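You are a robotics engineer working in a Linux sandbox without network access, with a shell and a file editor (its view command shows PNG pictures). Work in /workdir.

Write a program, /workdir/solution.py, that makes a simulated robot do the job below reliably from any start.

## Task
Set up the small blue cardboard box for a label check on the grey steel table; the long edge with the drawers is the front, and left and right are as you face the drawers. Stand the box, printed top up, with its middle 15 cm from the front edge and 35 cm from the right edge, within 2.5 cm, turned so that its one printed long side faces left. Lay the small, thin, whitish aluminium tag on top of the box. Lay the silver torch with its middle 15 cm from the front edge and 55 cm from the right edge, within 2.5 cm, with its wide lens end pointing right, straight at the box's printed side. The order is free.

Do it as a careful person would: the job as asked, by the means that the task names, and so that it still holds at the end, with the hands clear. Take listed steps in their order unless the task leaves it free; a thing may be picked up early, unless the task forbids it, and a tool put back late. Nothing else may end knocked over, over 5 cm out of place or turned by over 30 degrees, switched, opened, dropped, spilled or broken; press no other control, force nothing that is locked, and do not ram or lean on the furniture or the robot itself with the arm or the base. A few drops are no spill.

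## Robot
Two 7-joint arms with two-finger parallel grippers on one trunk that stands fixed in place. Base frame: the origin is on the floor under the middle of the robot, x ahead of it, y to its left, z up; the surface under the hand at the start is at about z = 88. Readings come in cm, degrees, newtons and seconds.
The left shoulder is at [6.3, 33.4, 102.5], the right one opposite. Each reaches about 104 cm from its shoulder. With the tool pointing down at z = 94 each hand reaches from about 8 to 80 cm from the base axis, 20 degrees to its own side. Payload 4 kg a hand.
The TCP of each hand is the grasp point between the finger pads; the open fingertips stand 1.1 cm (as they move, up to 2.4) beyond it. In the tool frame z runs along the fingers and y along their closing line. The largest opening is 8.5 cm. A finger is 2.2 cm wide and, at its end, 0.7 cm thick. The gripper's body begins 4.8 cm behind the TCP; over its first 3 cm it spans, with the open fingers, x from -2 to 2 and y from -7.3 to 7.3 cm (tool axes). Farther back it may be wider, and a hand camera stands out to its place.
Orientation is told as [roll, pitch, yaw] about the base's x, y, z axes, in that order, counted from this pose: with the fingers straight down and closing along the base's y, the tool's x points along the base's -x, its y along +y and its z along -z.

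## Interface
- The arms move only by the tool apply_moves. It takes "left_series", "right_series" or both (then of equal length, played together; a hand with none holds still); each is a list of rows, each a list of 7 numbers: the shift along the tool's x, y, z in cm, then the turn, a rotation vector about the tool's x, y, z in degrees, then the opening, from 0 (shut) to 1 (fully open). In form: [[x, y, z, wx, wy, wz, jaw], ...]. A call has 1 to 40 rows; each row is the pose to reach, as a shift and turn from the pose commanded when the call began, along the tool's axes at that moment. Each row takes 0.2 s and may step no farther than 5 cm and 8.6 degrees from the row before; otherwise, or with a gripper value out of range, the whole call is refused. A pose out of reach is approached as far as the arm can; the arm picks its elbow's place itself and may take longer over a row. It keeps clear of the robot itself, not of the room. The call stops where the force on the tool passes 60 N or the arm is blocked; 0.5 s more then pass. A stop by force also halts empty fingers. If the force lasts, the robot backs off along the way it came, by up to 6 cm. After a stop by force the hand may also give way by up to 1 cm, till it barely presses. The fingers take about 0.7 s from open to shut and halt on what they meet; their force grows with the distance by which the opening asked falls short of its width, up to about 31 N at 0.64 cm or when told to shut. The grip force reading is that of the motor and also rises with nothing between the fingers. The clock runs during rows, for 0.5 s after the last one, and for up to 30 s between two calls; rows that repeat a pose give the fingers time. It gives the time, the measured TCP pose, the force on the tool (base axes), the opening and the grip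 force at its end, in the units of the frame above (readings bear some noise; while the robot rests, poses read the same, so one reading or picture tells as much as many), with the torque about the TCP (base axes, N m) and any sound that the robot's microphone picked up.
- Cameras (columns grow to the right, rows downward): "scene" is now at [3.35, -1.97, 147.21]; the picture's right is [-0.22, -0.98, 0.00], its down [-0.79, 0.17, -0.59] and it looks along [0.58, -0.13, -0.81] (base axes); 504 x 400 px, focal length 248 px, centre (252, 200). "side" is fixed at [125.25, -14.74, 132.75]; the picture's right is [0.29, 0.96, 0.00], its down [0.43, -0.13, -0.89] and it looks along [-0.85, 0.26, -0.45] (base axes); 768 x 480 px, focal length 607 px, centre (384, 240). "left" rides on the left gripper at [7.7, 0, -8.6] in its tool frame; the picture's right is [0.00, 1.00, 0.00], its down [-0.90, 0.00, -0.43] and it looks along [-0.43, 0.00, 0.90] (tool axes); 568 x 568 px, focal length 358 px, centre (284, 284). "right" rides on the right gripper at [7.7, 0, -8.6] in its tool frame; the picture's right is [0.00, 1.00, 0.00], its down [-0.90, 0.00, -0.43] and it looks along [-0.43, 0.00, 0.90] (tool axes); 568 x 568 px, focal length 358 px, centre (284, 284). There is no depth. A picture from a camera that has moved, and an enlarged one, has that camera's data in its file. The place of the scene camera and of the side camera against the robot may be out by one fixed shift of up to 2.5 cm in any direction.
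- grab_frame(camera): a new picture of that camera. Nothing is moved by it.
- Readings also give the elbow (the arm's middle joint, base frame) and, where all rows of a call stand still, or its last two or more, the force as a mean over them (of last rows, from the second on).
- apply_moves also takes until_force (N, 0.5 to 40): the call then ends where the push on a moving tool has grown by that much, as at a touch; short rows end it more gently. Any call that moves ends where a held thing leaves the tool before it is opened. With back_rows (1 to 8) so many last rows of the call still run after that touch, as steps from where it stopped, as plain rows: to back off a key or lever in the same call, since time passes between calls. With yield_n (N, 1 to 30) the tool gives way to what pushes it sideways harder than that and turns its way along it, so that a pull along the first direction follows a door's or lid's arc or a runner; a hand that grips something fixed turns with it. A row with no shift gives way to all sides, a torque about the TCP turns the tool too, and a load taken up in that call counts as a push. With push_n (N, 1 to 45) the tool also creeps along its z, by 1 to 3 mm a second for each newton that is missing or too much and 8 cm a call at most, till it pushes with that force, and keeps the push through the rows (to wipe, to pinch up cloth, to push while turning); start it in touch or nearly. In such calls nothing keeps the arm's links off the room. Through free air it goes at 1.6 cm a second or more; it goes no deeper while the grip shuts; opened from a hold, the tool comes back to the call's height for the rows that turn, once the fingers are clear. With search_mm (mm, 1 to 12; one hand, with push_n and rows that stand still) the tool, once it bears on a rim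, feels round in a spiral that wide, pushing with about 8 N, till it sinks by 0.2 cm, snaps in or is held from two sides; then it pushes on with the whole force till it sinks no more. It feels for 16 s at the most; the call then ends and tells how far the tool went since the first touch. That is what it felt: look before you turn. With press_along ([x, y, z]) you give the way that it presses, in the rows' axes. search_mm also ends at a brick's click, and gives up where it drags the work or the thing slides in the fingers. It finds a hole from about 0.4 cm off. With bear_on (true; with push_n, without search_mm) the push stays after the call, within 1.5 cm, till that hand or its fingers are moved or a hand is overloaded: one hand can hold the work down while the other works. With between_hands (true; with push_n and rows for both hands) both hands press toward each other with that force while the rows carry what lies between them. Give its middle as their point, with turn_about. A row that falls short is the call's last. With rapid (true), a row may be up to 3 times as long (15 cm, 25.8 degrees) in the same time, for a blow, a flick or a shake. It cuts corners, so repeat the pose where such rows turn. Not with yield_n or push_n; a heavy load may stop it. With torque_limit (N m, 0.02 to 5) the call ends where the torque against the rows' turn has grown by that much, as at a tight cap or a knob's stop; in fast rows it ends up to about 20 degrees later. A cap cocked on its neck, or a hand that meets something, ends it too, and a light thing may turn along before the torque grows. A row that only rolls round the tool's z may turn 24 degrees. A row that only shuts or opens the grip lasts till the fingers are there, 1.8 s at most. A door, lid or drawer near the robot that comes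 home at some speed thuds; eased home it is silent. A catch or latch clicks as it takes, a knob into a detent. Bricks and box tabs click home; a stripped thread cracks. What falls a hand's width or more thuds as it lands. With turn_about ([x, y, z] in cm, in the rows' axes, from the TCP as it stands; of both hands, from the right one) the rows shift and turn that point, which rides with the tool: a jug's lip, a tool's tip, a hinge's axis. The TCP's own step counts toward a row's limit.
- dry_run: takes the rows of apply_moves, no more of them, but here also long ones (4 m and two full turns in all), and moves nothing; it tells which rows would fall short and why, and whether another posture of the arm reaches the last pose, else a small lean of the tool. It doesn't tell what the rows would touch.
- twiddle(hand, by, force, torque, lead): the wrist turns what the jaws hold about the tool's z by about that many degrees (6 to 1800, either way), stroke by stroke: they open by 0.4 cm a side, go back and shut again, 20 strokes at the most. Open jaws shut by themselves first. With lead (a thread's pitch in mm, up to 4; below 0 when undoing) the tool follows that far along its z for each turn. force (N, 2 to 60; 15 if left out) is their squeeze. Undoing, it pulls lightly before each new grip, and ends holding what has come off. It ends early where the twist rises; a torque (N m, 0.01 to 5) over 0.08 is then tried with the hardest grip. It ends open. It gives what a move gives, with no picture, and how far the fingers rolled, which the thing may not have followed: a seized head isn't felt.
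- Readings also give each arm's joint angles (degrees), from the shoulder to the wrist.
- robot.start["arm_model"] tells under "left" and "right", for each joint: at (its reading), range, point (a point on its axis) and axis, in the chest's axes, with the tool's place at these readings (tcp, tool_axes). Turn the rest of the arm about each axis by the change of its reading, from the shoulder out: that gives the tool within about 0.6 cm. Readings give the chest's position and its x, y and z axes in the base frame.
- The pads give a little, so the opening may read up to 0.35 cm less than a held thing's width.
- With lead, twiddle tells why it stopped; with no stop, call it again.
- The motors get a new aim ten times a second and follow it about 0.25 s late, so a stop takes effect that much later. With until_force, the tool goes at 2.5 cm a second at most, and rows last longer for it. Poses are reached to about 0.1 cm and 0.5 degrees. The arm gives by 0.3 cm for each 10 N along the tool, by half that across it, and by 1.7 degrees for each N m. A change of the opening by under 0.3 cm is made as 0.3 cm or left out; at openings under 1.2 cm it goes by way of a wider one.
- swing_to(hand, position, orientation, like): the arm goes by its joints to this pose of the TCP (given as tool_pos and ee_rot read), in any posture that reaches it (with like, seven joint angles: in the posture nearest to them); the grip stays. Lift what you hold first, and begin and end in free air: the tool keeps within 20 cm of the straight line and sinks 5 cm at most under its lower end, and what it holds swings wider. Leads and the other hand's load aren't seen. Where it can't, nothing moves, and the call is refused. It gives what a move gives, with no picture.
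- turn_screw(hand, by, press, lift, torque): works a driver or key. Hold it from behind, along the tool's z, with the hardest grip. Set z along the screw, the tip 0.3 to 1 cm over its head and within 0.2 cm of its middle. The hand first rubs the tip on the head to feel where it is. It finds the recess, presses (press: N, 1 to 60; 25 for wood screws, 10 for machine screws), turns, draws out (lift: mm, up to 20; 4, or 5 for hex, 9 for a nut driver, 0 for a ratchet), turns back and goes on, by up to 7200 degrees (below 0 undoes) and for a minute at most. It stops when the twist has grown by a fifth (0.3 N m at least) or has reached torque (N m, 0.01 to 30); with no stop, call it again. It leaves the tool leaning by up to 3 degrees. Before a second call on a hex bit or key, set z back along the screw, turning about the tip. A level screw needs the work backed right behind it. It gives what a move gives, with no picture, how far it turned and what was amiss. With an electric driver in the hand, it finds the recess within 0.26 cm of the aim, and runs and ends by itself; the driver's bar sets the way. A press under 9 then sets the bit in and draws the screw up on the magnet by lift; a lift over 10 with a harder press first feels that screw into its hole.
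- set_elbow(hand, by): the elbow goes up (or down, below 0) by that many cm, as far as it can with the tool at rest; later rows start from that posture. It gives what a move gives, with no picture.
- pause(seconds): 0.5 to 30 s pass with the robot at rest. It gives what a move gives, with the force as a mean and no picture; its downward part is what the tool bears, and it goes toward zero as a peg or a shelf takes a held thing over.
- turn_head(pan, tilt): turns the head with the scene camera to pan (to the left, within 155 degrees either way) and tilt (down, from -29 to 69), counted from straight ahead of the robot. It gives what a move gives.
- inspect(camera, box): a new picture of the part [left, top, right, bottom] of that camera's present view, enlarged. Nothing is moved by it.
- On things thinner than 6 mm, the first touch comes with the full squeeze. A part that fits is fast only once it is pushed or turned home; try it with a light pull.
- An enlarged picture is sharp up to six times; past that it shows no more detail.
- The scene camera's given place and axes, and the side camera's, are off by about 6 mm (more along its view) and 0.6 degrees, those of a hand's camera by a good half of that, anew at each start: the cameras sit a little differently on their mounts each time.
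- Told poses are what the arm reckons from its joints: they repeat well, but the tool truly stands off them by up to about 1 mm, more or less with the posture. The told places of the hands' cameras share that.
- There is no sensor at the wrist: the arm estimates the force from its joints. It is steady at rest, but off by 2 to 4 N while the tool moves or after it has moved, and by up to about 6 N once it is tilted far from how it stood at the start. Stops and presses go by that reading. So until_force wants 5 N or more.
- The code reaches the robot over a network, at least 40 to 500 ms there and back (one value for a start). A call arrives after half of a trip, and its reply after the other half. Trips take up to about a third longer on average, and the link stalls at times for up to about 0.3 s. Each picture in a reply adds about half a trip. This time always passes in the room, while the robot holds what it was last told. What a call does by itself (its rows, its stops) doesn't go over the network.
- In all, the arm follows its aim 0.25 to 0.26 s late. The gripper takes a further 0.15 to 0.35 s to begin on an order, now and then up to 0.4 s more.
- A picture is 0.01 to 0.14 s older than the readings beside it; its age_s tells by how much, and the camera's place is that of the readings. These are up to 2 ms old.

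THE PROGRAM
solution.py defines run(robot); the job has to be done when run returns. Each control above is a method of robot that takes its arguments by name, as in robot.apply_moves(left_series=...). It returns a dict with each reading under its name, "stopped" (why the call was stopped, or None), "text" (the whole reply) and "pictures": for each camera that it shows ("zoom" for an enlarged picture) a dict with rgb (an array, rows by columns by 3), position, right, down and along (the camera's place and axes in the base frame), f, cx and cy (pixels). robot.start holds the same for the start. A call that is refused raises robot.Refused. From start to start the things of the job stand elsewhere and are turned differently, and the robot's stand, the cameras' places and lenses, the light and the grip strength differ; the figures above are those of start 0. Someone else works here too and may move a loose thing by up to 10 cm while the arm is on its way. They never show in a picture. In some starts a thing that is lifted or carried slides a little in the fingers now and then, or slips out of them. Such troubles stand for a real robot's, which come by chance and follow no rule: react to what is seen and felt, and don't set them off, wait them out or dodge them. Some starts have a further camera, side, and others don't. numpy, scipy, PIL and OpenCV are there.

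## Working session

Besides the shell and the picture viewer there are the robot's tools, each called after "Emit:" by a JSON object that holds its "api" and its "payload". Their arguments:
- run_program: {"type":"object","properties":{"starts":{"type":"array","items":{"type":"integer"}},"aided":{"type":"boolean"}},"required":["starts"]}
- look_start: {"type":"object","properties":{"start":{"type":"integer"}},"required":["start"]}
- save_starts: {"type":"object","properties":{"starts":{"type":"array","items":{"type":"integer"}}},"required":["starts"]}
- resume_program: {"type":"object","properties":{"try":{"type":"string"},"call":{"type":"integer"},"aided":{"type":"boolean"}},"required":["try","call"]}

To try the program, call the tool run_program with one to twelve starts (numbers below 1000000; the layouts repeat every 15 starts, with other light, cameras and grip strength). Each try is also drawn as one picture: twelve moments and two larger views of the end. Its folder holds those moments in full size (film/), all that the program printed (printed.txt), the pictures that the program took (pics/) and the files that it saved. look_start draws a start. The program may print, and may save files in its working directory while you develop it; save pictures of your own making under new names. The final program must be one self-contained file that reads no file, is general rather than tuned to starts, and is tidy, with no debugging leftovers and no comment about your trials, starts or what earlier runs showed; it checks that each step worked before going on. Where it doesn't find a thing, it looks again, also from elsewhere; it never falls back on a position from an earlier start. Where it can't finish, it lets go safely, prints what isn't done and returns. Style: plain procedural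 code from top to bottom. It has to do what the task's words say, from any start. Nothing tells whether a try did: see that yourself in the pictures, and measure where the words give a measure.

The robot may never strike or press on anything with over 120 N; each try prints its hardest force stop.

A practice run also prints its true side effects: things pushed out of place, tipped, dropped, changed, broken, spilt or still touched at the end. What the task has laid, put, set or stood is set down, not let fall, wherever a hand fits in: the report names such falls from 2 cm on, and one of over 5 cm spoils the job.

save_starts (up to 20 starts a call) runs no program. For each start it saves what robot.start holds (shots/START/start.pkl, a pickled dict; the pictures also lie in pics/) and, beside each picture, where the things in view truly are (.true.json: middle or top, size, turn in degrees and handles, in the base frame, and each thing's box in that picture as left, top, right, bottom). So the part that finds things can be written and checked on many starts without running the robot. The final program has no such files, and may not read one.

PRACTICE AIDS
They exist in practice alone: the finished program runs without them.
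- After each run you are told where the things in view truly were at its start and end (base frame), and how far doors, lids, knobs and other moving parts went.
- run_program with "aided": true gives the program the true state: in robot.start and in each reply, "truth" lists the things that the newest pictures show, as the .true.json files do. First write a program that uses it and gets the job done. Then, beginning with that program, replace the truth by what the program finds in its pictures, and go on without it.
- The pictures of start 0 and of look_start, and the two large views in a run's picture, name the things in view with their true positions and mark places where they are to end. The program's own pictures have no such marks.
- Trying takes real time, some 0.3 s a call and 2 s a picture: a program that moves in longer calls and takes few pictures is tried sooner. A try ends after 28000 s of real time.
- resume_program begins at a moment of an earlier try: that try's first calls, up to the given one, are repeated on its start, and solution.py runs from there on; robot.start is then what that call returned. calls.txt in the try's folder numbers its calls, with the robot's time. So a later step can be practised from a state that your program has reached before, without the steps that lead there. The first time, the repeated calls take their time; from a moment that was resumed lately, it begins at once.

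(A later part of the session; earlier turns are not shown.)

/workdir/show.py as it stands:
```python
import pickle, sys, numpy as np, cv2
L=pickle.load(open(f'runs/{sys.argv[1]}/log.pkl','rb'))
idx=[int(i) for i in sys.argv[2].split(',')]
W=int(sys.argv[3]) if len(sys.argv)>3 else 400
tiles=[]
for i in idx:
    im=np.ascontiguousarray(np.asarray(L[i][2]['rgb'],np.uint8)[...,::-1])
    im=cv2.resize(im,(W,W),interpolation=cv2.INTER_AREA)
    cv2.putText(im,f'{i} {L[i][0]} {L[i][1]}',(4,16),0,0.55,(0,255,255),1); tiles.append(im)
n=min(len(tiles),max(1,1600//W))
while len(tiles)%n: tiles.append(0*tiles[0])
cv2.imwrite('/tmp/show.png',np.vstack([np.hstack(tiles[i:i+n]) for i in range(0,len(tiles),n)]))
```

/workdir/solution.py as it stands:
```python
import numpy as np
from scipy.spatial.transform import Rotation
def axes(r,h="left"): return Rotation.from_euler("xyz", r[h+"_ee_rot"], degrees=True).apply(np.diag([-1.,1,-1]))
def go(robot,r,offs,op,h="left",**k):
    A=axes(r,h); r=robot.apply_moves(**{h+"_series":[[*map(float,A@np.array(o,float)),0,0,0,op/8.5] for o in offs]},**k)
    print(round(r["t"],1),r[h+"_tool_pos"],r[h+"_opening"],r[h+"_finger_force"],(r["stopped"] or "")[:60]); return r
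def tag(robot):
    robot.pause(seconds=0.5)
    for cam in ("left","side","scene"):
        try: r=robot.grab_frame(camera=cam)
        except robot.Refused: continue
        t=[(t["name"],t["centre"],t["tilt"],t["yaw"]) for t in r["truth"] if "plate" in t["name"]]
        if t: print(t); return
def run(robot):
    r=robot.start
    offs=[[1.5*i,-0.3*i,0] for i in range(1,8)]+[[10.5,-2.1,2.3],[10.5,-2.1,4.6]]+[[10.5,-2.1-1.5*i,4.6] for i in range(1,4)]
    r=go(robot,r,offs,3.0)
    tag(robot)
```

```bash
cd /workdir && sed -n 318,660p main.py
```

```text
def edges(image, floor):
    """The gradient, scaled so that every clear edge counts about 1."""
    across, down = slopes(image)
    norm = np.sqrt(across ** 2 + down ** 2 + floor ** 2)
    return across / norm, down / norm


# ---------------------------------------------------------------- finding the table

def table_from_afar(picture):
    """Fit the table's rectangle. The front is the long edge that shows the dark drawers to the robot."""
    cell = 0.7
    u, v = np.meshgrid(np.arange(-130, 130, cell), np.arange(-10, 130, cell))
    long, short = (int(size / cell / 2) for size in TABLE_SIZE)
    best = (0.0, None)
    for heading in range(181):
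        points = joined(on_table(np.array([0.0, 0.0, heading]), u, v), TABLE_Z)
        light, _, redness, _, seen = view_of(picture, points, 0.0)
        light_u, light_v = edges(light, 0.04)
        red_u, red_v = edges(redness, 0.006)
        front = cv2.blur(seen * (light_v - abs(light_u)), (2 * long, 1))
        right = cv2.blur(seen * np.maximum(light_u - abs(light_v), abs(red_u) - abs(red_v)), (1, 2 * short))
        back = cv2.blur(seen * np.maximum(abs(light_v) - abs(light_u), abs(red_v) - abs(red_u)), (2 * long, 1))
        busy = cv2.blur(seen * (light_u ** 2 + light_v ** 2) + 0.3 * (1 - seen), (2 * long - 16, 2 * short - 16))
        score = (1.5 * np.roll(front, short, 0) + np.roll(right, long, 1) - busy
                 + 0.5 * np.roll(cv2.dilate(back, np.ones((9, 1))), -short, 0))[short:-short, long:-long]
        at = np.unravel_index(score.argmax(), score.shape)
        if score[at] > best[0]:
            best = (score[at], np.r_[points[at][:2], heading])
    return best


def edge_stretch(picture, table, front):
    """Points on the visible part of the front or the right edge; none if it doesn't show clearly."""
    along, inward = np.meshgrid(np.arange(3, TABLE_SIZE[0 if front else 1] - 8, 0.25), np.arange(-8, 8, 0.08))
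    best = (0.55, np.zeros((0, 2)))
    for turn in np.arange(-4, 4.1, 0.2):
        xy = on_table(table + [0, 0, turn], *((along, inward) if front else (inward, along)))
        light, *_, seen = view_of(picture, joined(xy, TABLE_Z), 0.08)
        step = (edges(light, 0.03)[1] * seen).sum(1) / np.maximum(seen.sum(1), 80)
        score = np.array([step[row] - abs(step[row + 6:row + 40]).max(initial=0) / 2 for row in range(len(step))])
        row = score.argmax()
        if score[row] > best[0]:
            best = (score[row], xy[row][seen[row] > 0])
    return best[1]


def table_from_above(pictures, table):
    front, right = (np.vstack([edge_stretch(picture, table, side) for picture in pictures]) for side in (True, False))
    if len(front) < 160 or len(right) < 60:
        return None
    table = table - [0, 0, np.degrees(np.arctan(np.polyfit(*from_edges(table, front), 1)[0]))]
    u, v = from_edges(table, right)[0].mean(), from_edges(table, front)[1].mean()
    return np.r_[on_table(table, u - TABLE_BEVEL, v - TABLE_BEVEL), table[2]]


def find_table(robot):
    pan, tilt = state["reply"]["head pan, tilt"]
    for turn in (0, 25, -25, 50, -50):
        if turn:
            state["reply"] = robot.turn_head(pan=pan + turn, tilt=tilt)
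        score, rough = table_from_afar(take_picture(robot, "scene"))
        if score < 0.9:
            continue
        state["table"] = rough
        pictures = [look_over(robot, (-5, 26), (-5, 28)), look_over(robot, (20, 76), (-3, 30))]
        pictures = [picture for picture in pictures if picture]
        state["table"] = table_from_above(pictures, rough) if pictures else None
        if state["table"] is not None:
            return pictures
    return []


# ---------------------------------------------------------------- finding the things

def convex_pieces(name):
    if name == "torch":
        ring = unit(np.arange(0, 360, 15))
        rings = [np.c_[np.full(len(ring), s), r * ring + [0, 1.87 + 0.042 * s]] for s, r in TORCH_PROFILE]
        return [np.vstack(pair) for pair in zip(rings, rings[1:])]
    long, wide, high = SIZE[name]
    return [grid([-long / 2, long / 2], [-wide / 2, wide / 2], [0.0, high] if name == "box" else [high])]


def silhouette(name, thing, eye, half, cell):
    """The thing as seen from the eye, drawn on a level square of cells through its middle."""
    mask = np.zeros((4 * half + 2, 4 * half + 2), np.float32)
    for piece in convex_pieces(name):
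        rays = placed(piece, thing) - eye
        outline = eye[:2] + rays[:, :2] * (thing[2] + MID_HEIGHT[name] - eye[2]) / rays[:, 2:]
        corners = 2 * ((outline - thing[:2]) / cell + half + 0.25)
        cv2.fillConvexPoly(mask, cv2.convexHull(np.round(16 * corners).astype(np.int32)), 1.0, shift=4)
    return cv2.resize(mask, None, fx=0.5, fy=0.5, interpolation=cv2.INTER_AREA)


def evidence_for(picture, name, points, cell):
    """Where edges lead into something like the thing, where its surface shows, and what can be judged at all."""
    light, blueness, redness, detail, seen = view_of(picture, points, max(cell, BLUR[name]))
    if name == "box":
        return *edges(np.clip(blueness, 0.03, 0.2), 0.07 * cell), 0.3 * np.clip(5 * blueness, 0, 1) - 0.2, seen
    colour = np.clip(10 * np.hypot(blueness - 0.02, 1.5 * redness) - 0.9, 0, 1)
    if points[0, 0, 2] > TABLE_Z + SIZE["box"][2]:
        across, down = edges(light - 5 * np.clip(blueness, 0, 0.3), 0.04)
        return across, down, -0.4 * (across ** 2 + down ** 2) - colour, seen
    seen *= cv2.erode(np.uint8(colour < 0.5), disc(0.5 / cell)) * inside_table(points[..., :2], 0.8)
    if name == "tag":
        across, down = edges(light, 0.025) * np.clip(3 * detail - 0.2, 0, 1)
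        return across, down, -0.4 * (across ** 2 + down ** 2), seen
    body = cv2.erode(cv2.dilate(detail, disc(0.5 / cell)), disc(0.7 / cell))
    contrast = np.clip(2 * abs(light - np.median(light)) - 0.4, 0, 1)
    return *edges(np.clip(body, 0.2, 0.7), 0.15 * cell), 0.6 * np.maximum(body, contrast) - 0.4, seen


def match_shape(picture, name, near, reach, headings, cell):
    """Slide the thing's outline over the picture. Gives (score, weakest side, visible share, thing), best first."""
    half = int((np.hypot(*SIZE[name][:2]) / 2 + min(SIZE[name][2], 3) + 0.7) / cell)
    steps = np.arange(-int(reach / cell) - half, int(reach / cell) + half + 1) * cell
    xy = near[:2] + np.stack(np.meshgrid(steps, steps), -1)
    *evidence, seen = evidence_for(picture, name, joined(xy, near[2] + MID_HEIGHT[name]), cell)
    field = cv2.merge(evidence) * seen[..., None]
    centres = xy[half:-half, half:-half]
    off_table = 9.0 * ~inside_table(centres)
    found = []
    for heading in headings:
        mask = silhouette(name, np.r_[near[:3], heading], picture["position"], half, cell)
        normal = np.dstack(slopes(mask))
        rim = length(normal)
        core = cv2.erode(mask, disc(2))
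        score = cv2.matchTemplate(field, np.dstack([normal / rim.sum(), core / core.sum()]), cv2.TM_CCORR) - off_table
        row, column = np.unravel_index(score.argmax(), score.shape)
        window = np.s_[row:row + len(mask), column:column + len(mask)]
        agreement, shown = (field[window][..., :2] * normal).sum(-1), seen[window] * rim
        sides = [normal @ unit(heading + turn) > 0.7 * rim for turn in (0, 90, 180, 270)]
        weakest = min([agreement[side].sum() / shown[side].sum() for side in sides
                       if shown[side].sum() > 0.4 * rim[side].sum()], default=0.0)
        found.append((score[row, column], weakest, shown.sum() / rim.sum(), np.r_[centres[row, column], near[2], heading]))
    return sorted(found, key=lambda entry: -entry[0])


def find_shape(picture, name, near, reach, headings):
    """The best fit within reach of a place, coarse to fine. Gives (score, visible share, thing)."""
    period = 360 if name == "torch" else 180
    guesses = []
    for score, _, _, thing in match_shape(picture, name, near, reach, headings, 0.25):
        if score > 0.15 and all(length(thing[:2] - other[:2]) > 3 or abs(wrap(thing[3] - other[3], period)) > 25
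                                for other in guesses):
            guesses.append(thing)
    best = (0.0, 0.0, None)
    for thing in guesses[:3]:
        thing = match_shape(picture, name, thing, 2.0, thing[3] + np.arange(-9, 10, 3), 0.2)[0][3]
        score, weakest, share, thing = match_shape(picture, name, thing, 0.7, thing[3] + np.linspace(-3, 3, 9), 0.12)[0]
        score = min(score / max(share, 0.7), weakest + WEAK_SIDE_ALLOWANCE[name])
        if score > best[0]:
            best = (score, share, thing)
    return best


def locate(picture, name, around, reach):
    """Look for a thing on the table, and for the tag on the box too. Notes it and gives True if it shows."""
    things, near = state["things"], np.r_[around, TABLE_Z]
    fits = [find_shape(picture, name, near, reach, range(0, 360 if name == "torch" else 180, 6))]
    if name == "tag" and "box" in things:
        fits.append(find_shape(picture, name, goal_of("tag"), 4.5, range(0, 180, 6)))
    if name == "torch" and fits[0][1] < 0.9:
        # Only a whole torch shows for sure which end is its lens.
        if name not in things:
            return False
        fits = [find_shape(picture, name, near, reach, things[name][3] + np.arange(-60, 61, 6))]
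    score, share, thing = max(fits, key=lambda fit: fit[0])
    if share < 0.6:
        return False
    as_expected = name in things and length(thing[:3] - things[name][:3]) < 2.0
    if score < LEAST_SCORE[name] * (0.7 if as_expected else 1.0):
        return False
    if name != "torch" and name in things:
        thing[3] = things[name][3] + wrap(thing[3] - things[name][3], 180)
    if name == "box" and (name not in things or abs(thing[3] - things[name][3]) > 45):
        state["print"] = "unknown"
    things[name] = thing
    return True


def relocate(picture, name):
    """Find a thing again near where it was, or forget its place."""
    found = name in state["things"] and locate(picture, name, state["things"][name][:2], 13.0)
    if not found:
        state["things"].pop(name, None)
    return found


def in_full_view(picture, name):
    """Whether the thing's noted place shows whole in the picture, with no other thing in front of it."""
    points = placed(np.vstack(convex_pieces(name)), state["things"][name])
    rays = points + np.linspace(0, 0.4, 21)[:, None, None] * (picture["position"] - points)
    taller = {other: place for other, place in others_than(name).items() if other != "tag" and name != "box"}
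    return visible(picture, points, 12).all() and gap_to_things(rays, taller) > 0.2


def refresh(picture, name):
    """Find a thing again, and every other one whose place the picture shows well."""
    for other in SIZE:
        if other == name or (other in state["things"] and in_full_view(picture, other)):
            relocate(picture, other)
    return name in state["things"]


def note_clutter(pictures):
    """Note where coloured or black things that are not part of the job lie on the table."""
    u, v = np.meshgrid(np.arange(1.5, TABLE_SIZE[0] - 1.5, 0.4), np.arange(1.5, TABLE_SIZE[1] - 1.5, 0.4))
    points = joined(on_table(state["table"], u, v), TABLE_Z)
    taken, empty = np.zeros(u.shape, bool), np.zeros(u.shape, bool)
    for picture in pictures:
        light, blueness, redness, _, seen = view_of(picture, points, 0.2)
        seen = seen > 0
        if not seen.any():
            continue
        plain = [np.median(channel[seen]) for channel in (light, blueness, redness)]
        odd = (np.hypot(blueness - plain[1], 1.5 * (redness - plain[2])) > 0.1) | (light < plain[0] - 1.2)
        for name, thing in state["things"].items():
            for height in np.linspace(0, SIZE[name][2], 4):
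                on_ray = points + (picture["position"] - points) * height / (picture["position"][2] - TABLE_Z)
                seen &= gaps_to(on_ray, name, thing) > 1.2
        taken |= odd & seen
        empty |= ~odd & seen
    taken = cv2.morphologyEx(np.uint8(taken & ~empty), cv2.MORPH_OPEN, np.ones((3, 3))) > 0
    state["clutter"] = cKDTree(points[taken][:, :2]) if taken.any() else None


# ---------------------------------------------------------------- choosing views

def look_from(robot, eyes, points):
    """Take a picture that shows the points from one of the eyes, by a handy pose not used before."""
    options = []
    for yaw, pitch in grid(range(0, 360, 15), (0, 12, 25, 38)):
        axes = tool_axes([0, 0, 0, yaw, pitch])
        lens = dict(state["lens"], **dict(zip(("right", "down", "along"), CAMERA_AXES @ axes)))
        shown = visible(lens, points - eyes[:, None], 12).mean(1)
        for hand in HANDS:
            poses = unwound(hand, joined(eyes - CAMERA_AT @ axes, yaw, pitch))
            way = poses - hand_pose(hand)
            costs = (400 * (1 - shown) + strain(hand, poses) + length(way[:, :3]) / 4 + length(way[:, 3:]) / 8
                     + np.arange(len(eyes)) / 2 + (0 if state["working"] in (None, hand) else 15))
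            for earlier in state["views"]:
                costs += 12 * (length((poses - earlier) * [1, 1, 1, 0.2, 0.2]) < 8)
            costs[poses[:, 2] < TRAVEL_Z + 3] = np.inf
            options.append((costs.min(), hand, poses[costs.argmin()]))
    for cost, hand, pose in sorted(options, key=lambda option: option[0])[:3]:
        state["views"].append(pose)
        if np.isfinite(cost) and travel(robot, hand, pose):
            return take_picture(robot, hand)
    return None


def look_over(robot, across, deep):
    """A picture from above of the part of the table between the given u and v."""
    table, patch = state["table"], grid(np.linspace(*across, 5), np.linspace(*deep, 4))
    height = max(0.8 * (across[1] - across[0]), 1.15 * (deep[1] - deep[0]), 24.0)
    shifts = grid((0, -6, 6, -14), (-6, 0, -12, -18), (0, 4))
    shifts = shifts[np.argsort(length(shifts - [0, -6, 0]))]
    eyes = joined(on_table(table, *(patch.mean(0) + shifts[:, :2]).T), TABLE_Z + height + shifts[:, 2])
    return look_from(robot, eyes, joined(on_table(table, *patch.T), TABLE_Z))


def search(robot):
    """Look over the table from several places for the things whose place isn't known."""
    for across, deep in (((22, 72), (0, 30)), ((2, 36), (2, 28)), ((28, 54), (2, 24)), ((46, 76), (2, 26)),
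                         ((40, 84), (12, 42)), ((4, 46), (12, 42))):
        missing = [name for name in SIZE if name not in state["things"]]
        picture = missing and look_over(robot, across, deep)
        for name in missing if picture else ():
            locate(picture, name, on_table(state["table"], np.mean(across), np.mean(deep)), 32.0)


def side_points(box, side):
    """Points on the box's long side that is believed to be printed (side 1) or plain (side -1)."""
    along, up = np.meshgrid(np.arange(-3.3, 3.3, 0.06), np.arange(1.0, 4.1, 0.06))
    return placed(np.dstack([along, np.full(along.shape, -side * SIZE["box"][1] / 2), up]), box)


def print_contrast(picture, box, side):
    """How strongly light strokes stand out on a long side of the box; None if it doesn't show."""
    light, blueness, _, _, seen = view_of(picture, side_points(box, side), 0.06)
    facing = unit(box[3] - 90 * side) @ (picture["position"][:2] - box[:2])
    if facing < 10 or seen.mean() < 0.7 or np.median(blueness) < 0.08:
        return None
    return float((light - cv2.GaussianBlur(light, (0, 0), 6))[seen > 0].std())


def check_print(robot):
    """Look at the box's long sides to learn which one is printed."""
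    contrasts = {}
    for side in (1, -1, 1, -1):
        if side in contrasts or max(contrasts.values(), default=0) > PRINT_CONTRAST:
            continue
        box = state["things"]["box"]
        turns, slants = grid((0, 20, -20, 40, -40), (42, 35)).T
        away = joined(unit(slants)[:, 1:] * unit(box[3] - 90 * side + turns), unit(slants)[:, 0])
        picture = look_from(robot, box[:3] + [0, 0, 2.5] + 30 * away, placed(1.2 * convex_pieces("box")[0], box))
        if picture and not refresh(picture, "box"):
            return
        contrast = print_contrast(picture, state["things"]["box"], side) if picture else None
        if contrast is not None:
            contrasts[side] = contrast
    if contrasts and contrasts.get(1, PRINT_CONTRAST) < contrasts.get(-1, PRINT_CONTRAST):
        state["things"]["box"][3] += 180
    if contrasts or state["print"] == "carried":
        state["print"] = "seen"


# ---------------------------------------------------------------- planning

def gaps_to(points, name, thing):
    size = np.array(SIZE[name])
    local = (points - thing[:3]) @ thing_axes(thing).T - [0, 0, size[2] / 2]
    return (abs(local) - size / 2).max(-1)


def gap_to_things(points, things):
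    return min([gaps_to(points, name, thing).min() for name, thing in things.items()], default=9.0)


def gap_to_clutter(points):
    low = points[points[:, 2] < TABLE_Z + CLUTTER_HEIGHT + 0.5]
    return state["clutter"].query(low[:, :2])[0].min() if state["clutter"] and len(low) else 9.0


def body_points(name, thing):
    long, wide, _ = SIZE[name]
    return placed(grid(np.linspace(-long / 2, long / 2, 13), np.linspace(-wide / 2, wide / 2, 7), [0.1]), thing)


def gripper_points(pose, opening):
    finger = [(0.0, 0.0), (0.7, 0.0), (0.85, 1.0), (1.0, 2.0), (1.2, 3.0), (1.4, 3.75), (2.0, 4.4), (2.6, 5.0), (3.1, 6.0)]
    points = [[x, side * (opening / 2 + out), tip_length(opening) - back]
              for out, back in finger for side in (-1, 1) for x in np.linspace(-1.1, 1.1, 4) * (1.6 if back > 4 else 1)]
    palm = grid((-2, 0, 2), np.linspace(-4, 4, 5), [-4.8])
    camera = grid((5.5, 7.5, 9.5), (-2, 0, 2), [-7.0])
    wrist = [joined(4.5 * unit(np.arange(0, 360, 30)), z) for z in range(-9, -32, -3)]
    return np.vstack([points, palm, camera, *wrist]) @ tool_axes(pose) + pose[:3]


def grasps_for(name):
```

```bash
cd /workdir && sed -n 660,685p main.py && cat main.py devtail.py > solution.py && python -c "import solution"
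```

```text
def grasps_for(name):
    """Every way to hold the thing, each with the tool's pose in the thing's own frame."""
    grasps = []
    for turn, width, shift, opening, cost in GRIPS[name]:
        for yaw, pitch in grid((turn, turn + 180), PITCHES):
            cos, sin = unit(pitch)
            toward_corner = 1.1 * min(pitch / 15, 0.8) if name == "tag" else 0.0
            depth = (GRIP_HEIGHT[name] - TIP_HEIGHT[name] - (1.1 - toward_corner) * sin) / cos
            contact = np.array([-toward_corner, 0, tip_length(width) - depth])
            offset = [shift, 0, GRIP_HEIGHT[name]] - contact @ tool_axes([0, 0, 0, yaw, pitch])
            for hand in HANDS:
                grasps.append({"hand": hand, "offset": offset, "yaw": yaw, "pitch": pitch, "width": width,
                               "opening": opening, "cost": cost + pitch, "key": (hand, turn, shift, opening, yaw)})
    return grasps


def holding(grasp, thing):
    """The hand's pose when it holds the thing by this grasp."""
    x, y, z = grasp["offset"]
    xy = thing[..., :2] + x * unit(thing[..., 3]) + y * unit(thing[..., 3] + 90)
    return unwound(grasp["hand"], joined(xy, thing[..., 2] + z, thing[..., 3] + grasp["yaw"], grasp["pitch"]))


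def effort(grasp, thing, goal):
    """The cost of taking a thing to a goal by this grasp, as far as reach and turning go."""
    pick, place = holding(grasp, thing), holding(grasp, goal)
```

Emit:
{"api": "run_program", "payload": {"starts": [40,42,36], "aided": true}}

```text
start 40: the program ran to its end; ended at 172 s after 99 calls; force stops 0; side effects: none; picture: runs/010_start40/film.png
truly, at the start (base frame, cm): parts box middle [37.2, -21.4, 90.5], turned 45.0 degrees; marking out table middle [77.8, -7.1, 44.0], turned -135.0 degrees; aluminium plate middle [52.5, 4.4, 88.1], turned 4.0 degrees; torch middle [76.6, 10.0, 90.2], turned -45.0 degrees; sanding block middle [45.0, -37.9, 89.5], turned -55.0 degrees; piston balance pan middle [60.5, -52.0, 94.3], slid to 0.0 (shut -0.1, open 0.4); piston balance middle [59.8, -51.3, 90.7], turned -135.0 degrees; marking out table drills drawer middle [49.6, -13.2, 74.2], slid to 0.0 (shut 0.0, open 28.8); funnel middle [73.3, -37.9, 94.2], turned -135.0 degrees
truly, at the end (base frame, cm): parts box middle [52.7, -10.6, 90.5], turned 135.0 degrees; marking out table middle [77.8, -7.1, 44.0], turned -135.0 degrees; aluminium plate middle [52.8, -10.6, 93.1], turned -46.0 degrees; torch middle [67.1, 3.4, 90.2], turned -135.0 degrees; sanding block middle [45.0, -37.9, 89.5], turned -55.0 degrees; piston balance pan middle [60.5, -52.0, 94.3], slid to 0.0 (shut -0.1, open 0.4); piston balance middle [59.8, -51.3, 90.7], turned -135.0 degrees; marking out table drills drawer middle [49.6, -13.2, 74.2], slid to 0.0 (shut 0.0, open 28.8)
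truly, parts that move: piston balance pan slides from -1 (shut) to 4 (open) mm: 0 at the start, 0 to 0 on the way, 0 at the end; marking out table drills drawer slides from 0 (shut) to 288 (open) mm: 0 at the start, 0 to 0 on the way, 0 at the end; marking out table bolts drawer slides from 0 (shut) to 288 (open) mm: 0 at the start, 0 to 0 on the way, 0 at the end; marking out table vee blocks drawer slides from 0 (shut) to 288 (open) mm: 0 at the start, 0 to 0 on the way, 0 at the end; marking out table pastes drawer slides from 0 (shut) to 288 (open) mm: 0 at the start, 0 to 0 on the way, 0 at the end
Done: the box, the tag and the torch are in place.
box tag carry! tag torch approach! torch torch | slips 1

start 42: the program ran to its end; ended at 158 s after 79 calls; force stops 0; side effects: none; picture: runs/010_start42/film.png
truly, at the start (base frame, cm): parts box middle [44.9, -20.0, 90.5], turned 45.0 degrees; marking out table middle [84.9, -7.1, 44.0], turned -135.0 degrees; aluminium plate middle [71.3, 7.6, 88.1], turned -157.0 degrees; torch middle [83.0, 6.8, 90.2], turned -45.0 degrees; sanding block middle [54.4, -33.3, 89.5], turned -55.0 degrees; piston balance pan middle [69.9, -47.4, 94.3], slid to 0.0 (shut -0.1, open 0.4); marking out table drills drawer middle [56.6, -13.2, 74.2], slid to 0.0 (shut 0.0, open 28.8); piston balance middle [69.2, -46.7, 90.7], turned -135.0 degrees
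truly, at the end (base frame, cm): parts box middle [60.4, -10.8, 90.5], turned 135.0 degrees; marking out table middle [84.9, -7.1, 44.0], turned -135.0 degrees; aluminium plate middle [60.5, -10.6, 93.1], turned 134.0 degrees; torch middle [74.3, 3.4, 90.2], turned -135.0 degrees; sanding block middle [54.4, -33.3, 89.5], turned -55.0 degrees; marking out table drills drawer middle [56.6, -13.2, 74.2], slid to 0.0 (shut 0.0, open 28.8)
truly, parts that move: piston balance pan slides from -1 (shut) to 4 (open) mm: 0 at the start, 0 to 0 on the way, 0 at the end; marking out table drills drawer slides from 0 (shut) to 288 (open) mm: 0 at the start, 0 to 0 on the way, 0 at the end; marking out table bolts drawer slides from 0 (shut) to 288 (open) mm: 0 at the start, 0 to 0 on the way, 0 at the end; marking out table vee blocks drawer slides from 0 (shut) to 288 (open) mm: 0 at the start, 0 to 0 on the way, 0 at the end; marking out table pastes drawer slides from 0 (shut) to 288 (open) mm: 0 at the start, 0 to 0 on the way, 0 at the end
Done: the box, the tag and the torch are in place.
box tag torch torch | slips 0

start 36: the program ran to its end; ended at 120 s after 61 calls; force stops 0; side effects: none; picture: runs/010_start36/film.png
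truly, at the start (base frame, cm): parts box middle [32.9, 18.8, 90.5], turned 90.0 degrees; marking out table middle [55.0, 50.0, 44.0], turned -90.0 degrees; aluminium plate middle [37.8, 39.2, 88.1], turned 158.0 degrees; torch middle [42.0, 59.5, 90.2], turned 0.0 degrees; sanding block middle [52.0, 9.8, 89.5], turned -10.0 degrees; piston balance pan middle [73.0, 10.8, 94.3], slid to 0.0 (shut -0.1, open 0.4); piston balance middle [72.0, 10.8, 90.7], turned -90.0 degrees; marking out table drills drawer middle [39.4, 25.7, 74.2], slid to 0.0 (shut 0.0, open 28.8); ink pad middle [70.0, 50.0, 88.8], turned -90.0 degrees
truly, at the end (base frame, cm): parts box middle [40.1, 30.1, 90.5], turned -180.0 degrees; marking out table middle [55.0, 50.0, 44.0], turned -90.0 degrees; aluminium plate middle [39.8, 30.3, 93.1], turned 180.0 degrees; torch middle [40.4, 50.3, 90.2], turned -91.0 degrees; sanding block middle [52.0, 9.8, 89.5], turned -10.0 degrees; funnel middle [72.0, 29.8, 94.2], turned -90.0 degrees; ink pad middle [70.0, 50.0, 88.8], turned -90.0 degrees; marking out table drills drawer middle [39.4, 25.7, 74.2], slid to 0.0 (shut 0.0, open 28.8)
truly, parts that move: piston balance pan slides from -1 (shut) to 4 (open) mm: 0 at the start, 0 to 0 on the way, 0 at the end; marking out table drills drawer slides from 0 (shut) to 288 (open) mm: 0 at the start, 0 to 0 on the way, 0 at the end; marking out table bolts drawer slides from 0 (shut) to 288 (open) mm: 0 at the start, 0 to 0 on the way, 0 at the end; marking out table vee blocks drawer slides from 0 (shut) to 288 (open) mm: 0 at the start, 0 to 0 on the way, 0 at the end; marking out table pastes drawer slides from 0 (shut) to 288 (open) mm: 0 at the start, 0 to 0 on the way, 0 at the end
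Done: the box, the tag and the torch are in place.
box tag torch | slips 0
```

```bash
cd /workdir && grep -v '^    ' runs/010_start40/log.txt | cut -c1-170
```

```text
  picture 0 scene start
  table_from_afar (np.float32(2.248381), array([ 19.3 , -23.97,  45.  ])) (1.8s)
  picture 1 right start
  picture 2 left start
  table_from_above [ 17.57 -25.13  45.25] ERR at goals [-0.28  0.01] [-0.28 -0.08] (1.3s)
  find_shape box score 0.93 share 0.61 [16.3  11.27 88.   -0.25] ERR [-0.18  0.05  0.  ] 0.0 tilt 0 (0.6s)
  find_shape tag score 0.93 share 0.91 [ 45.7    3.9   88.   -40.75] ERR [0.02 0.18 0.  ] 0.5 tilt 0 (0.7s)
  find_shape tag score 0.22 share 0.91 [19.48 16.07 93.    8.75] ERR [-11.66 -26.26   5.  ] 50.0 tilt 0 (0.1s)
  find_shape torch score 0.82 share 1.00 [ 66.77  17.09  88.   -88.75] ERR [-0.11  0.26  0.  ] 1.5 tilt 0 (1.2s)
CHECK_PRINT print
  picture 3 right print
  find_shape box score 1.05 share 1.00 [16.41 11.5  88.   -0.25] ERR [-0.06 -0.18  0.  ] 0.0 tilt 0 (0.4s)
  print_contrast side 1 0.16153880953788757 (0.0s)
  plan_step box -> ('box', 'right 0 0.0 8.5 180.0', 0, array([35., 15., 88., 90.])) (0.1s)
TRANSFER box
  picture 4 right box
  find_shape box score 1.05 share 1.00 [16.32 11.41 88.   -0.25] ERR [-0.15 -0.09  0.  ] 0.0 tilt 0 (0.4s)
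  picture 5 right box
  find_shape box score 1.04 share 1.00 [16.32 11.41 88.    0.5 ] ERR [-0.15 -0.09  0.  ] 0.8 tilt 0 (0.4s)
  approach OK (0.9s)
  grip OK (0.0s)
  carry OK (0.0s)
  picture 6 right box
  find_shape box score 1.05 share 1.00 [35.12 15.12 88.   89.75] ERR [-0.4  -0.07  0.  ] 0.0 tilt 0 (0.4s)
CHECK_PRINT print
  picture 7 right print
  find_shape box score 1.04 share 1.00 [34.68 14.86 88.   89.  ] ERR [-0.14  0.38  0.  ] -0.8 tilt 0 (0.4s)
  find_shape tag score 0.93 share 0.93 [ 45.38   4.1   88.   -40.75] ERR [-0.08 -0.18  0.  ] 0.5 tilt 0 (0.2s)
  find_shape tag score 0.33 share 1.00 [29.72 15.61 93.   92.75] ERR [ -4.28 -19.16   5.  ] -46.0 tilt 0 (0.2s)
  print_contrast side 1 0.16203181445598602 (0.0s)
  plan_step tag -> ('tag', 'right 0 0.0 5.8 180.0', 0, array([ 34.68,  14.86,  93.  , -91.  ])) (0.3s)
TRANSFER tag
  picture 8 right tag
  find_shape tag score 0.93 share 0.92 [ 45.3    4.02  88.   -40.75] ERR [-0.2  -0.18  0.  ] 0.5 tilt 0 (0.2s)
  find_shape tag score 0.00 share 0.00   (0.1s)
  picture 9 right tag
  find_shape tag score 0.92 share 0.92 [ 45.3    4.02  88.   -40.75] ERR [-0.2  -0.18  0.  ] 0.5 tilt 0 (0.3s)
  find_shape tag score 0.00 share 0.00   (0.1s)
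  approach OK (0.7s)
  grip OK (0.0s)
  carry FAILED (0.0s)
  picture 10 right tag
  find_shape box score 1.04 share 1.00 [34.76 14.77 88.   89.  ] ERR [-0.05  0.29  0.  ] -0.8 tilt 0 (0.4s)
  find_shape tag score 0.94 share 1.00 [ 41.37   7.49  88.   123.5 ] ERR [-0.18 -0.06  0.  ] 0.8 tilt 0 (0.2s)
  find_shape tag score 0.38 share 0.64 [34.62 21.42 93.   -0.25] ERR [  7.88 -13.28   5.  ] 57.0 tilt 0 (0.2s)
  plan_step tag -> ('tag', 'right 90 0.0 8.5 270.0', 0, array([ 34.76,  14.77,  93.  , -91.  ])) (0.5s)
TRANSFER tag
  picture 11 right tag
  find_shape tag score 0.94 share 1.00 [ 41.45   7.93  88.   123.5 ] ERR [ 0.23 -0.23  0.  ] 0.8 tilt 0 (0.2s)
  find_shape tag score 0.50 share 0.65 [29.78 13.82 93.   89.75] ERR [ -1.12 -13.24   5.  ] -33.0 tilt 0 (0.2s)
  picture 12 right tag
  find_shape tag score 0.93 share 1.00 [ 41.31   7.95  88.   123.5 ] ERR [ 0.18 -0.36  0.  ] 0.8 tilt 0 (0.3s)
  find_shape tag score 0.16 share 0.27 [35.94 14.37 93.   98.75] ERR [ 2.67 -8.35  5.  ] -24.0 tilt 0 (0.2s)
  approach OK (0.9s)
  grip OK (0.0s)
  carry OK (0.0s)
  picture 13 right tag
  find_shape box score 0.92 share 1.00 [34.88 14.89 88.   89.75] ERR [-0.17  0.17  0.  ] 0.0 tilt 0 (0.4s)
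  find_shape tag score 0.00 share 0.00   (0.1s)
  find_shape tag score 0.94 share 1.00 [34.96 14.98 93.   89.75] ERR [ 0.19 -0.16  0.  ] 1.0 tilt 0 (0.2s)
  plan_step torch -> ('torch', 'left 0 -2.5 5.8 180.0', 15, array([  52.,   11.,   88., -150.])) (0.6s)
TRANSFER torch
  picture 14 left torch
  find_shape torch score 0.91 share 1.00 [ 66.65  16.97  88.   -89.5 ] ERR [-0.23  0.14  0.  ] 0.8 tilt 0 (0.7s)
  picture 15 left torch
  find_shape torch score 0.75 share 1.00 [ 66.72  15.5   88.   -89.5 ] ERR [-1.7  0.2  0. ] 0.8 tilt 0 (0.7s)
  approach FAILED (1.5s)
  plan_step torch -> ('torch', 'left 0 -2.5 5.8 180.0', 15, array([  52.,   11.,   88., -135.])) (0.6s)
TRANSFER torch
  picture 16 left torch
  find_shape torch score 0.95 share 0.90 [ 66.71  16.91  88.   -89.5 ] ERR [-0.28  0.2   0.  ] 0.8 tilt 0 (0.7s)
  picture 17 left torch
  find_shape torch score 0.82 share 0.94 [ 66.71  16.91  88.   -88.75] ERR [-0.28  0.2   0.  ] 1.5 tilt 0 (0.7s)
  approach OK (1.5s)
  grip OK (0.0s)
  carry OK (0.0s)
  picture 18 left torch
  find_shape torch score 0.95 share 1.00 [  52.18   11.18   88.   -136.75] ERR [-0.26  0.23  0.  ] -0.5 tilt 0 (0.7s)
  plan_step torch -> ('torch', 'left 0 -2.5 5.8 0.0', 10, array([  55.,   15.,   88., -180.])) (0.1s)
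TRANSFER torch
  picture 19 left torch
  find_shape torch score 0.99 share 1.00 [  51.47   11.17   88.   -136.  ] ERR [ 0.25 -0.26  0.  ] 0.2 tilt 0 (0.8s)
  picture 20 left torch
  find_shape torch score 1.03 share 0.80 [  51.56   11.08   88.   -136.  ] ERR [ 0.12 -0.26  0.  ] 0.2 tilt 0 (0.7s)
  find_shape torch score 1.03 share 0.80 [  51.56   11.08   88.   -136.  ] ERR [ 0.12 -0.26  0.  ] 0.2 tilt 0 (0.5s)
  approach OK (2.1s)
  grip OK (0.0s)
  carry OK (0.0s)
  picture 21 left torch
  find_shape torch score 0.99 share 1.00 [  54.92   14.73   88.   -179.5 ] ERR [ 0.22 -0.36  0.  ] 0.8 tilt 0 (0.7s)
FINAL_CHECK final
  picture 22 left final
  find_shape box score 0.95 share 1.00 [35.06 14.72 88.   89.75] ERR [ 0. -0.  0.] 0.0 tilt 0 (0.4s)
  find_shape tag score 0.25 share 1.00 [51.5  11.09 88.   -8.5 ] ERR [-4.06 16.29 -5.  ] 82.8 tilt 0 (0.1s)
  find_shape tag score 0.96 share 1.00 [35.15 14.74 93.   89.75] ERR [-0.05  0.02  0.  ] 1.0 tilt 0 (0.2s)
  find_shape torch score 0.58 share 1.00 [ 55.36  14.53  88.   179.75] ERR [-0.22 -0.56  0.  ] 0.0 tilt 0 (0.7s)
Done: the box, the tag and the torch are in place.
believed box [35.06 14.72 88.   89.75]
believed tag [ 35.15  14.74  93.   -90.25]
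believed torch [ 55.36  14.53  88.   179.75]
```

View /workdir/runs/010_start40/film.png

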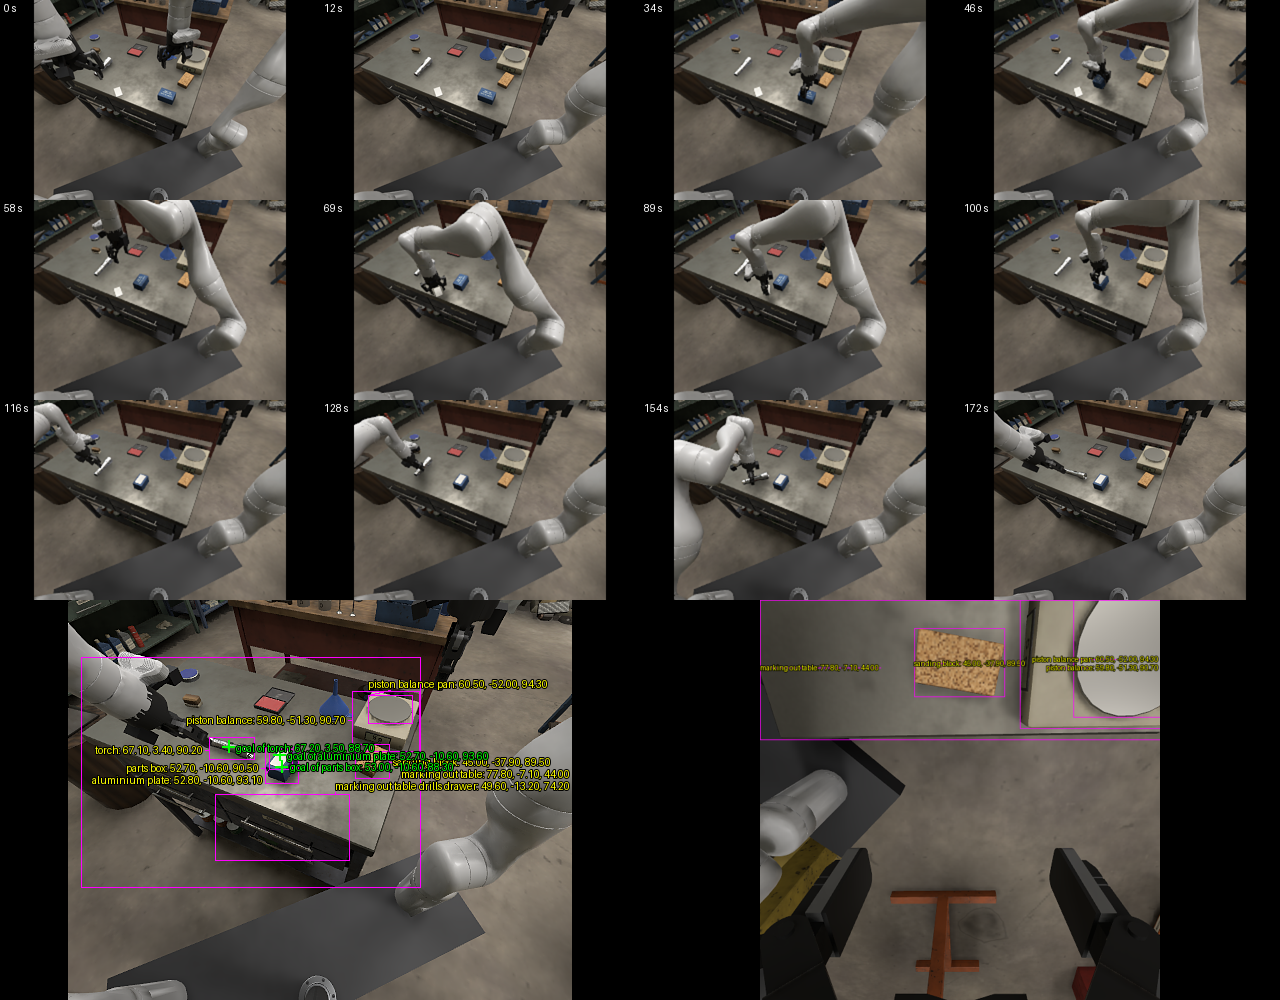

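```bash
cd /workdir && python show.py 010_start40 14,15,21,22 400 && cat t_ov.py && cat t_eval.py
```

```text
import main as S, numpy as np, pickle, sys, cv2
from t_off import prep, truetable, tp, N
name=sys.argv[1]; tiles=[]
for a in sys.argv[2:]:
    d,i=a.split(':'); e=pickle.load(open(f'runs/{d}/log.pkl','rb'))[int(i)]
    T={t['name']:t for t in e[3]}; S.state['table']=truetable(T['marking out table'])
    p=prep(e[2],e[4][e[1]+'_opening']); p['cues']=S.cues_of(p)
    th=tp([t for n,t in T.items() if N.get(n)==name][0]); th[2]=88 if th[2]<91 else 93
    sc,sh,f=S.find_shape(p,name,th,4.5,range(0,360,6)); print(a,sc,sh,f-th)
    cell=0.05; h=200
    st=np.arange(-h,h+1)*cell; xy=th[:2]+np.stack(np.meshgrid(st,st),-1)
    P=S.joined(xy,th[2]+S.MID_HEIGHT[name])
    im=cv2.remap(p['rgb'],S.project(p,P),None,cv2.INTER_LINEAR)[...,::-1].clip(0,255).astype(np.uint8).copy()
    raw=im.copy()
    for t,c in ((th,(0,255,0)),(f,(0,0,255))):
        m=S.silhouette(name,t,p['position'],h,cell); cs,_=cv2.findContours((m>.5).astype(np.uint8),0,1)
        cv2.drawContours(im,cs,-1,c,1,offset=tuple(np.round((t[:2]-th[:2])/cell).astype(int).tolist()))
    ex,ey,fill,seen=S.evidence_for(p,name,P[::2,::2],0.1)
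    hsv=np.dstack([(np.degrees(np.arctan2(ey,ex))%360/2),0*ex+255,255*np.hypot(ex,ey)]).astype(np.uint8)
    v=cv2.cvtColor(hsv,cv2.COLOR_HSV2BGR); v=np.maximum(v,np.uint8(np.clip(200*(fill+0.4),0,255))[...,None]); v[seen==0]//=3
    tiles.append(np.vstack([im,cv2.resize(v,(401,401))]))
cv2.imwrite('/tmp/show.png',np.hstack(tiles))
import os; os.environ['OMP_NUM_THREADS']='1'; os.environ['OPENBLAS_NUM_THREADS']='1'
import main as S, numpy as np, pickle, sys, glob, cv2
from t_off import prep, truetable, tp, N
from multiprocessing import Pool
cv2.setNumThreads(1)
src=open('main.py').read()
for sub in filter(None,os.environ.get('SUB','').split(';;')):
    a,b=sub.split('=>'); assert a in src,a; src=src.replace(a,b)
exec(src,S.__dict__)
inside=S.inside_table
NAMES=os.environ.get('N','box,tag,torch').split(',')
def job(a):
    d,i,e=a
    T={t['name']:t for t in e[3]}
    S.state['table']=truetable(T['marking out table'])
    p=prep(e[2],e[4][e[1]+'_opening']); p['cues']=S.cues_of(p)
    out=[]
    for n,t in T.items():
        if N.get(n) not in NAMES: continue
        name=N[n]; th=tp(t); th[2]=88 if th[2]<91 else 93
        H=range(0,360 if name=='torch' else 180,6)
        fresh=len(e)<6 or n in e[5]
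        vis=S.visible(p,np.vstack([S.placed(c,th) for c in S.convex_pieces(name)])).mean()
        S.inside_table=inside
        if fresh and t['foot_top_z'][0] in (88.0,93.0) and vis>0.7 and t['tilt']%180<5:
            sc,sh,f=S.find_shape(p,name,th+[1,1,0,0],4.5,H)
            err=(f[:2]-th[:2])@S.thing_axes(th)[:2,:2].T if f is not None else [9,9]
            out.append(('T',name,d,i,round(float(sc),2),round(float(sh),2),round(float(err[0]),1),round(float(err[1]),1),round(float(S.wrap(f[3]-th[3],360 if name=='torch' else 180)),1) if f is not None else 99))
            if name=='torch' and sh>=0.9 and os.environ.get('M'):
                out.append(('M',name,d,i,round(float(sc-S.find_shape(p,name,th,4.5,th[3]+180+np.arange(-12,13,6))[0]),2)))
        if os.environ.get('F') and i%int(os.environ['F'])==0:
            r=9 if name=='torch' else 5
            S.inside_table=lambda xy,m=0: inside(xy,m)&((S.length(xy-th[:2])>r)|(m>0))
            sc,sh,f=S.find_shape(p,name,np.r_[p['position'][:2]+15*p['along'][:2],88],32,H)
            if f is not None and sh>=0.6: out.append(('F',name,d,i,round(float(sc),2),round(float(sh),2),*np.round(S.from_edges(S.state['table'],f[:2])).tolist()))
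    return out
if __name__=='__main__':
    jobs=[]
    for d in sys.argv[1:]:
        L=pickle.load(open(f'{d}/log.pkl','rb')); last=[]
        for i,e in enumerate(L):
            if e[1] in S.HANDS and e[3] and not any(w in e[0] for w in ('down','lifted','over','released','gripped','shut')) and all(np.linalg.norm(np.array(e[2]['position'])-q)>1.5 for q in last[-4:]):
                jobs.append((d.split('/')[-1].replace('_start',':'),i,e)); last.append(np.array(e[2]['position']))
    R=sum(Pool(os.cpu_count()).map(job,jobs,1),[])
    K=int(os.environ.get('K',6))
    for n in NAMES:
        t=[r for r in R if r[:2]==('T',n) and r[5]>=0.6]; f=[r for r in R if r[:2]==('F',n)]
        print(n,len(t),'scores pct',np.percentile([r[4] for r in t],[0,5,25,50]).round(2),'err pct',np.percentile([np.hypot(*r[6:8]) for r in t],[50,90,100]).round(2),'ang',np.percentile([abs(r[8]) for r in t],[50,90,100]).round(1))
        print('  low ',*[' '.join(map(str,r[2:]))+' |' for r in sorted(t,key=lambda r:r[4])[:K]])
        print('  err ',*[' '.join(map(str,r[2:]))+' |' for r in sorted(t,key=lambda r:-np.hypot(*r[6:8]))[:K//2]])
        print('  false',*[' '.join(map(str,r[2:]))+' |' for r in sorted(f,key=lambda r:-r[4])[:K]])
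        m=[r[2:] for r in R if r[:2]==('M',n)]
        if m: print('  flip margin',*sorted(m,key=lambda r:r[2])[:K])
```

View /tmp/show.png

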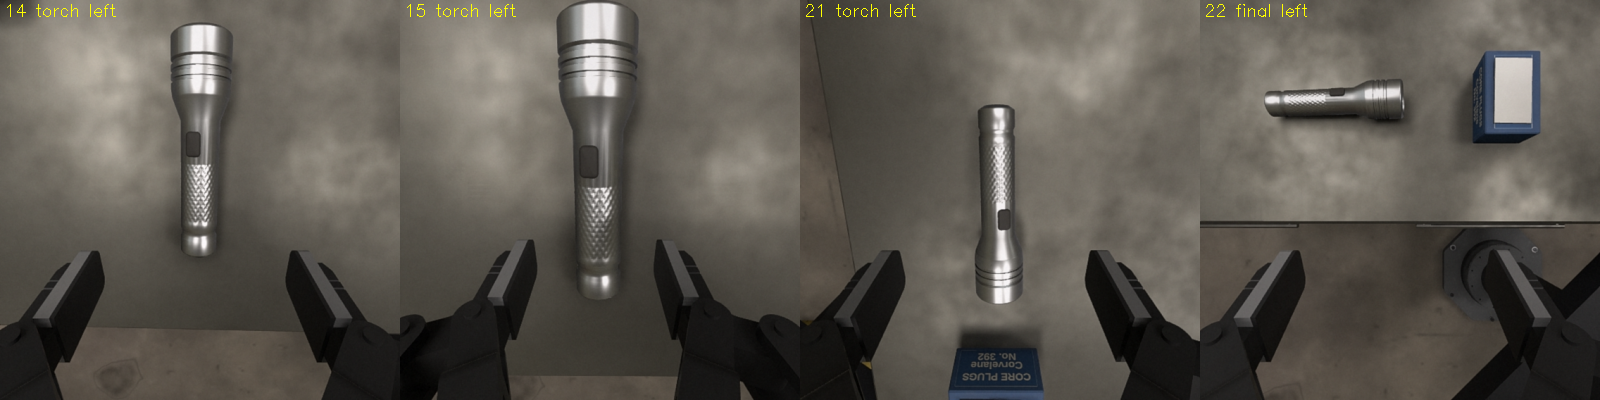

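```bash
cd /workdir && python t_ov.py torch 010_start40:15 010_start40:22 010_start40:2 010_start40:17
```

```text
010_start40:15 0.7470290064811707 1.0 [ -1.08   1.33   0.   360.75]
010_start40:22 0.5819246768951416 1.0 [ -0.28   0.62   0.   358.5 ]
010_start40:2 0.8181905150413513 1.0 [  0.12   0.25   0.   361.5 ]
010_start40:17 0.7388735413551331 1.0 [ -1.2    1.33   0.   361.5 ]
```

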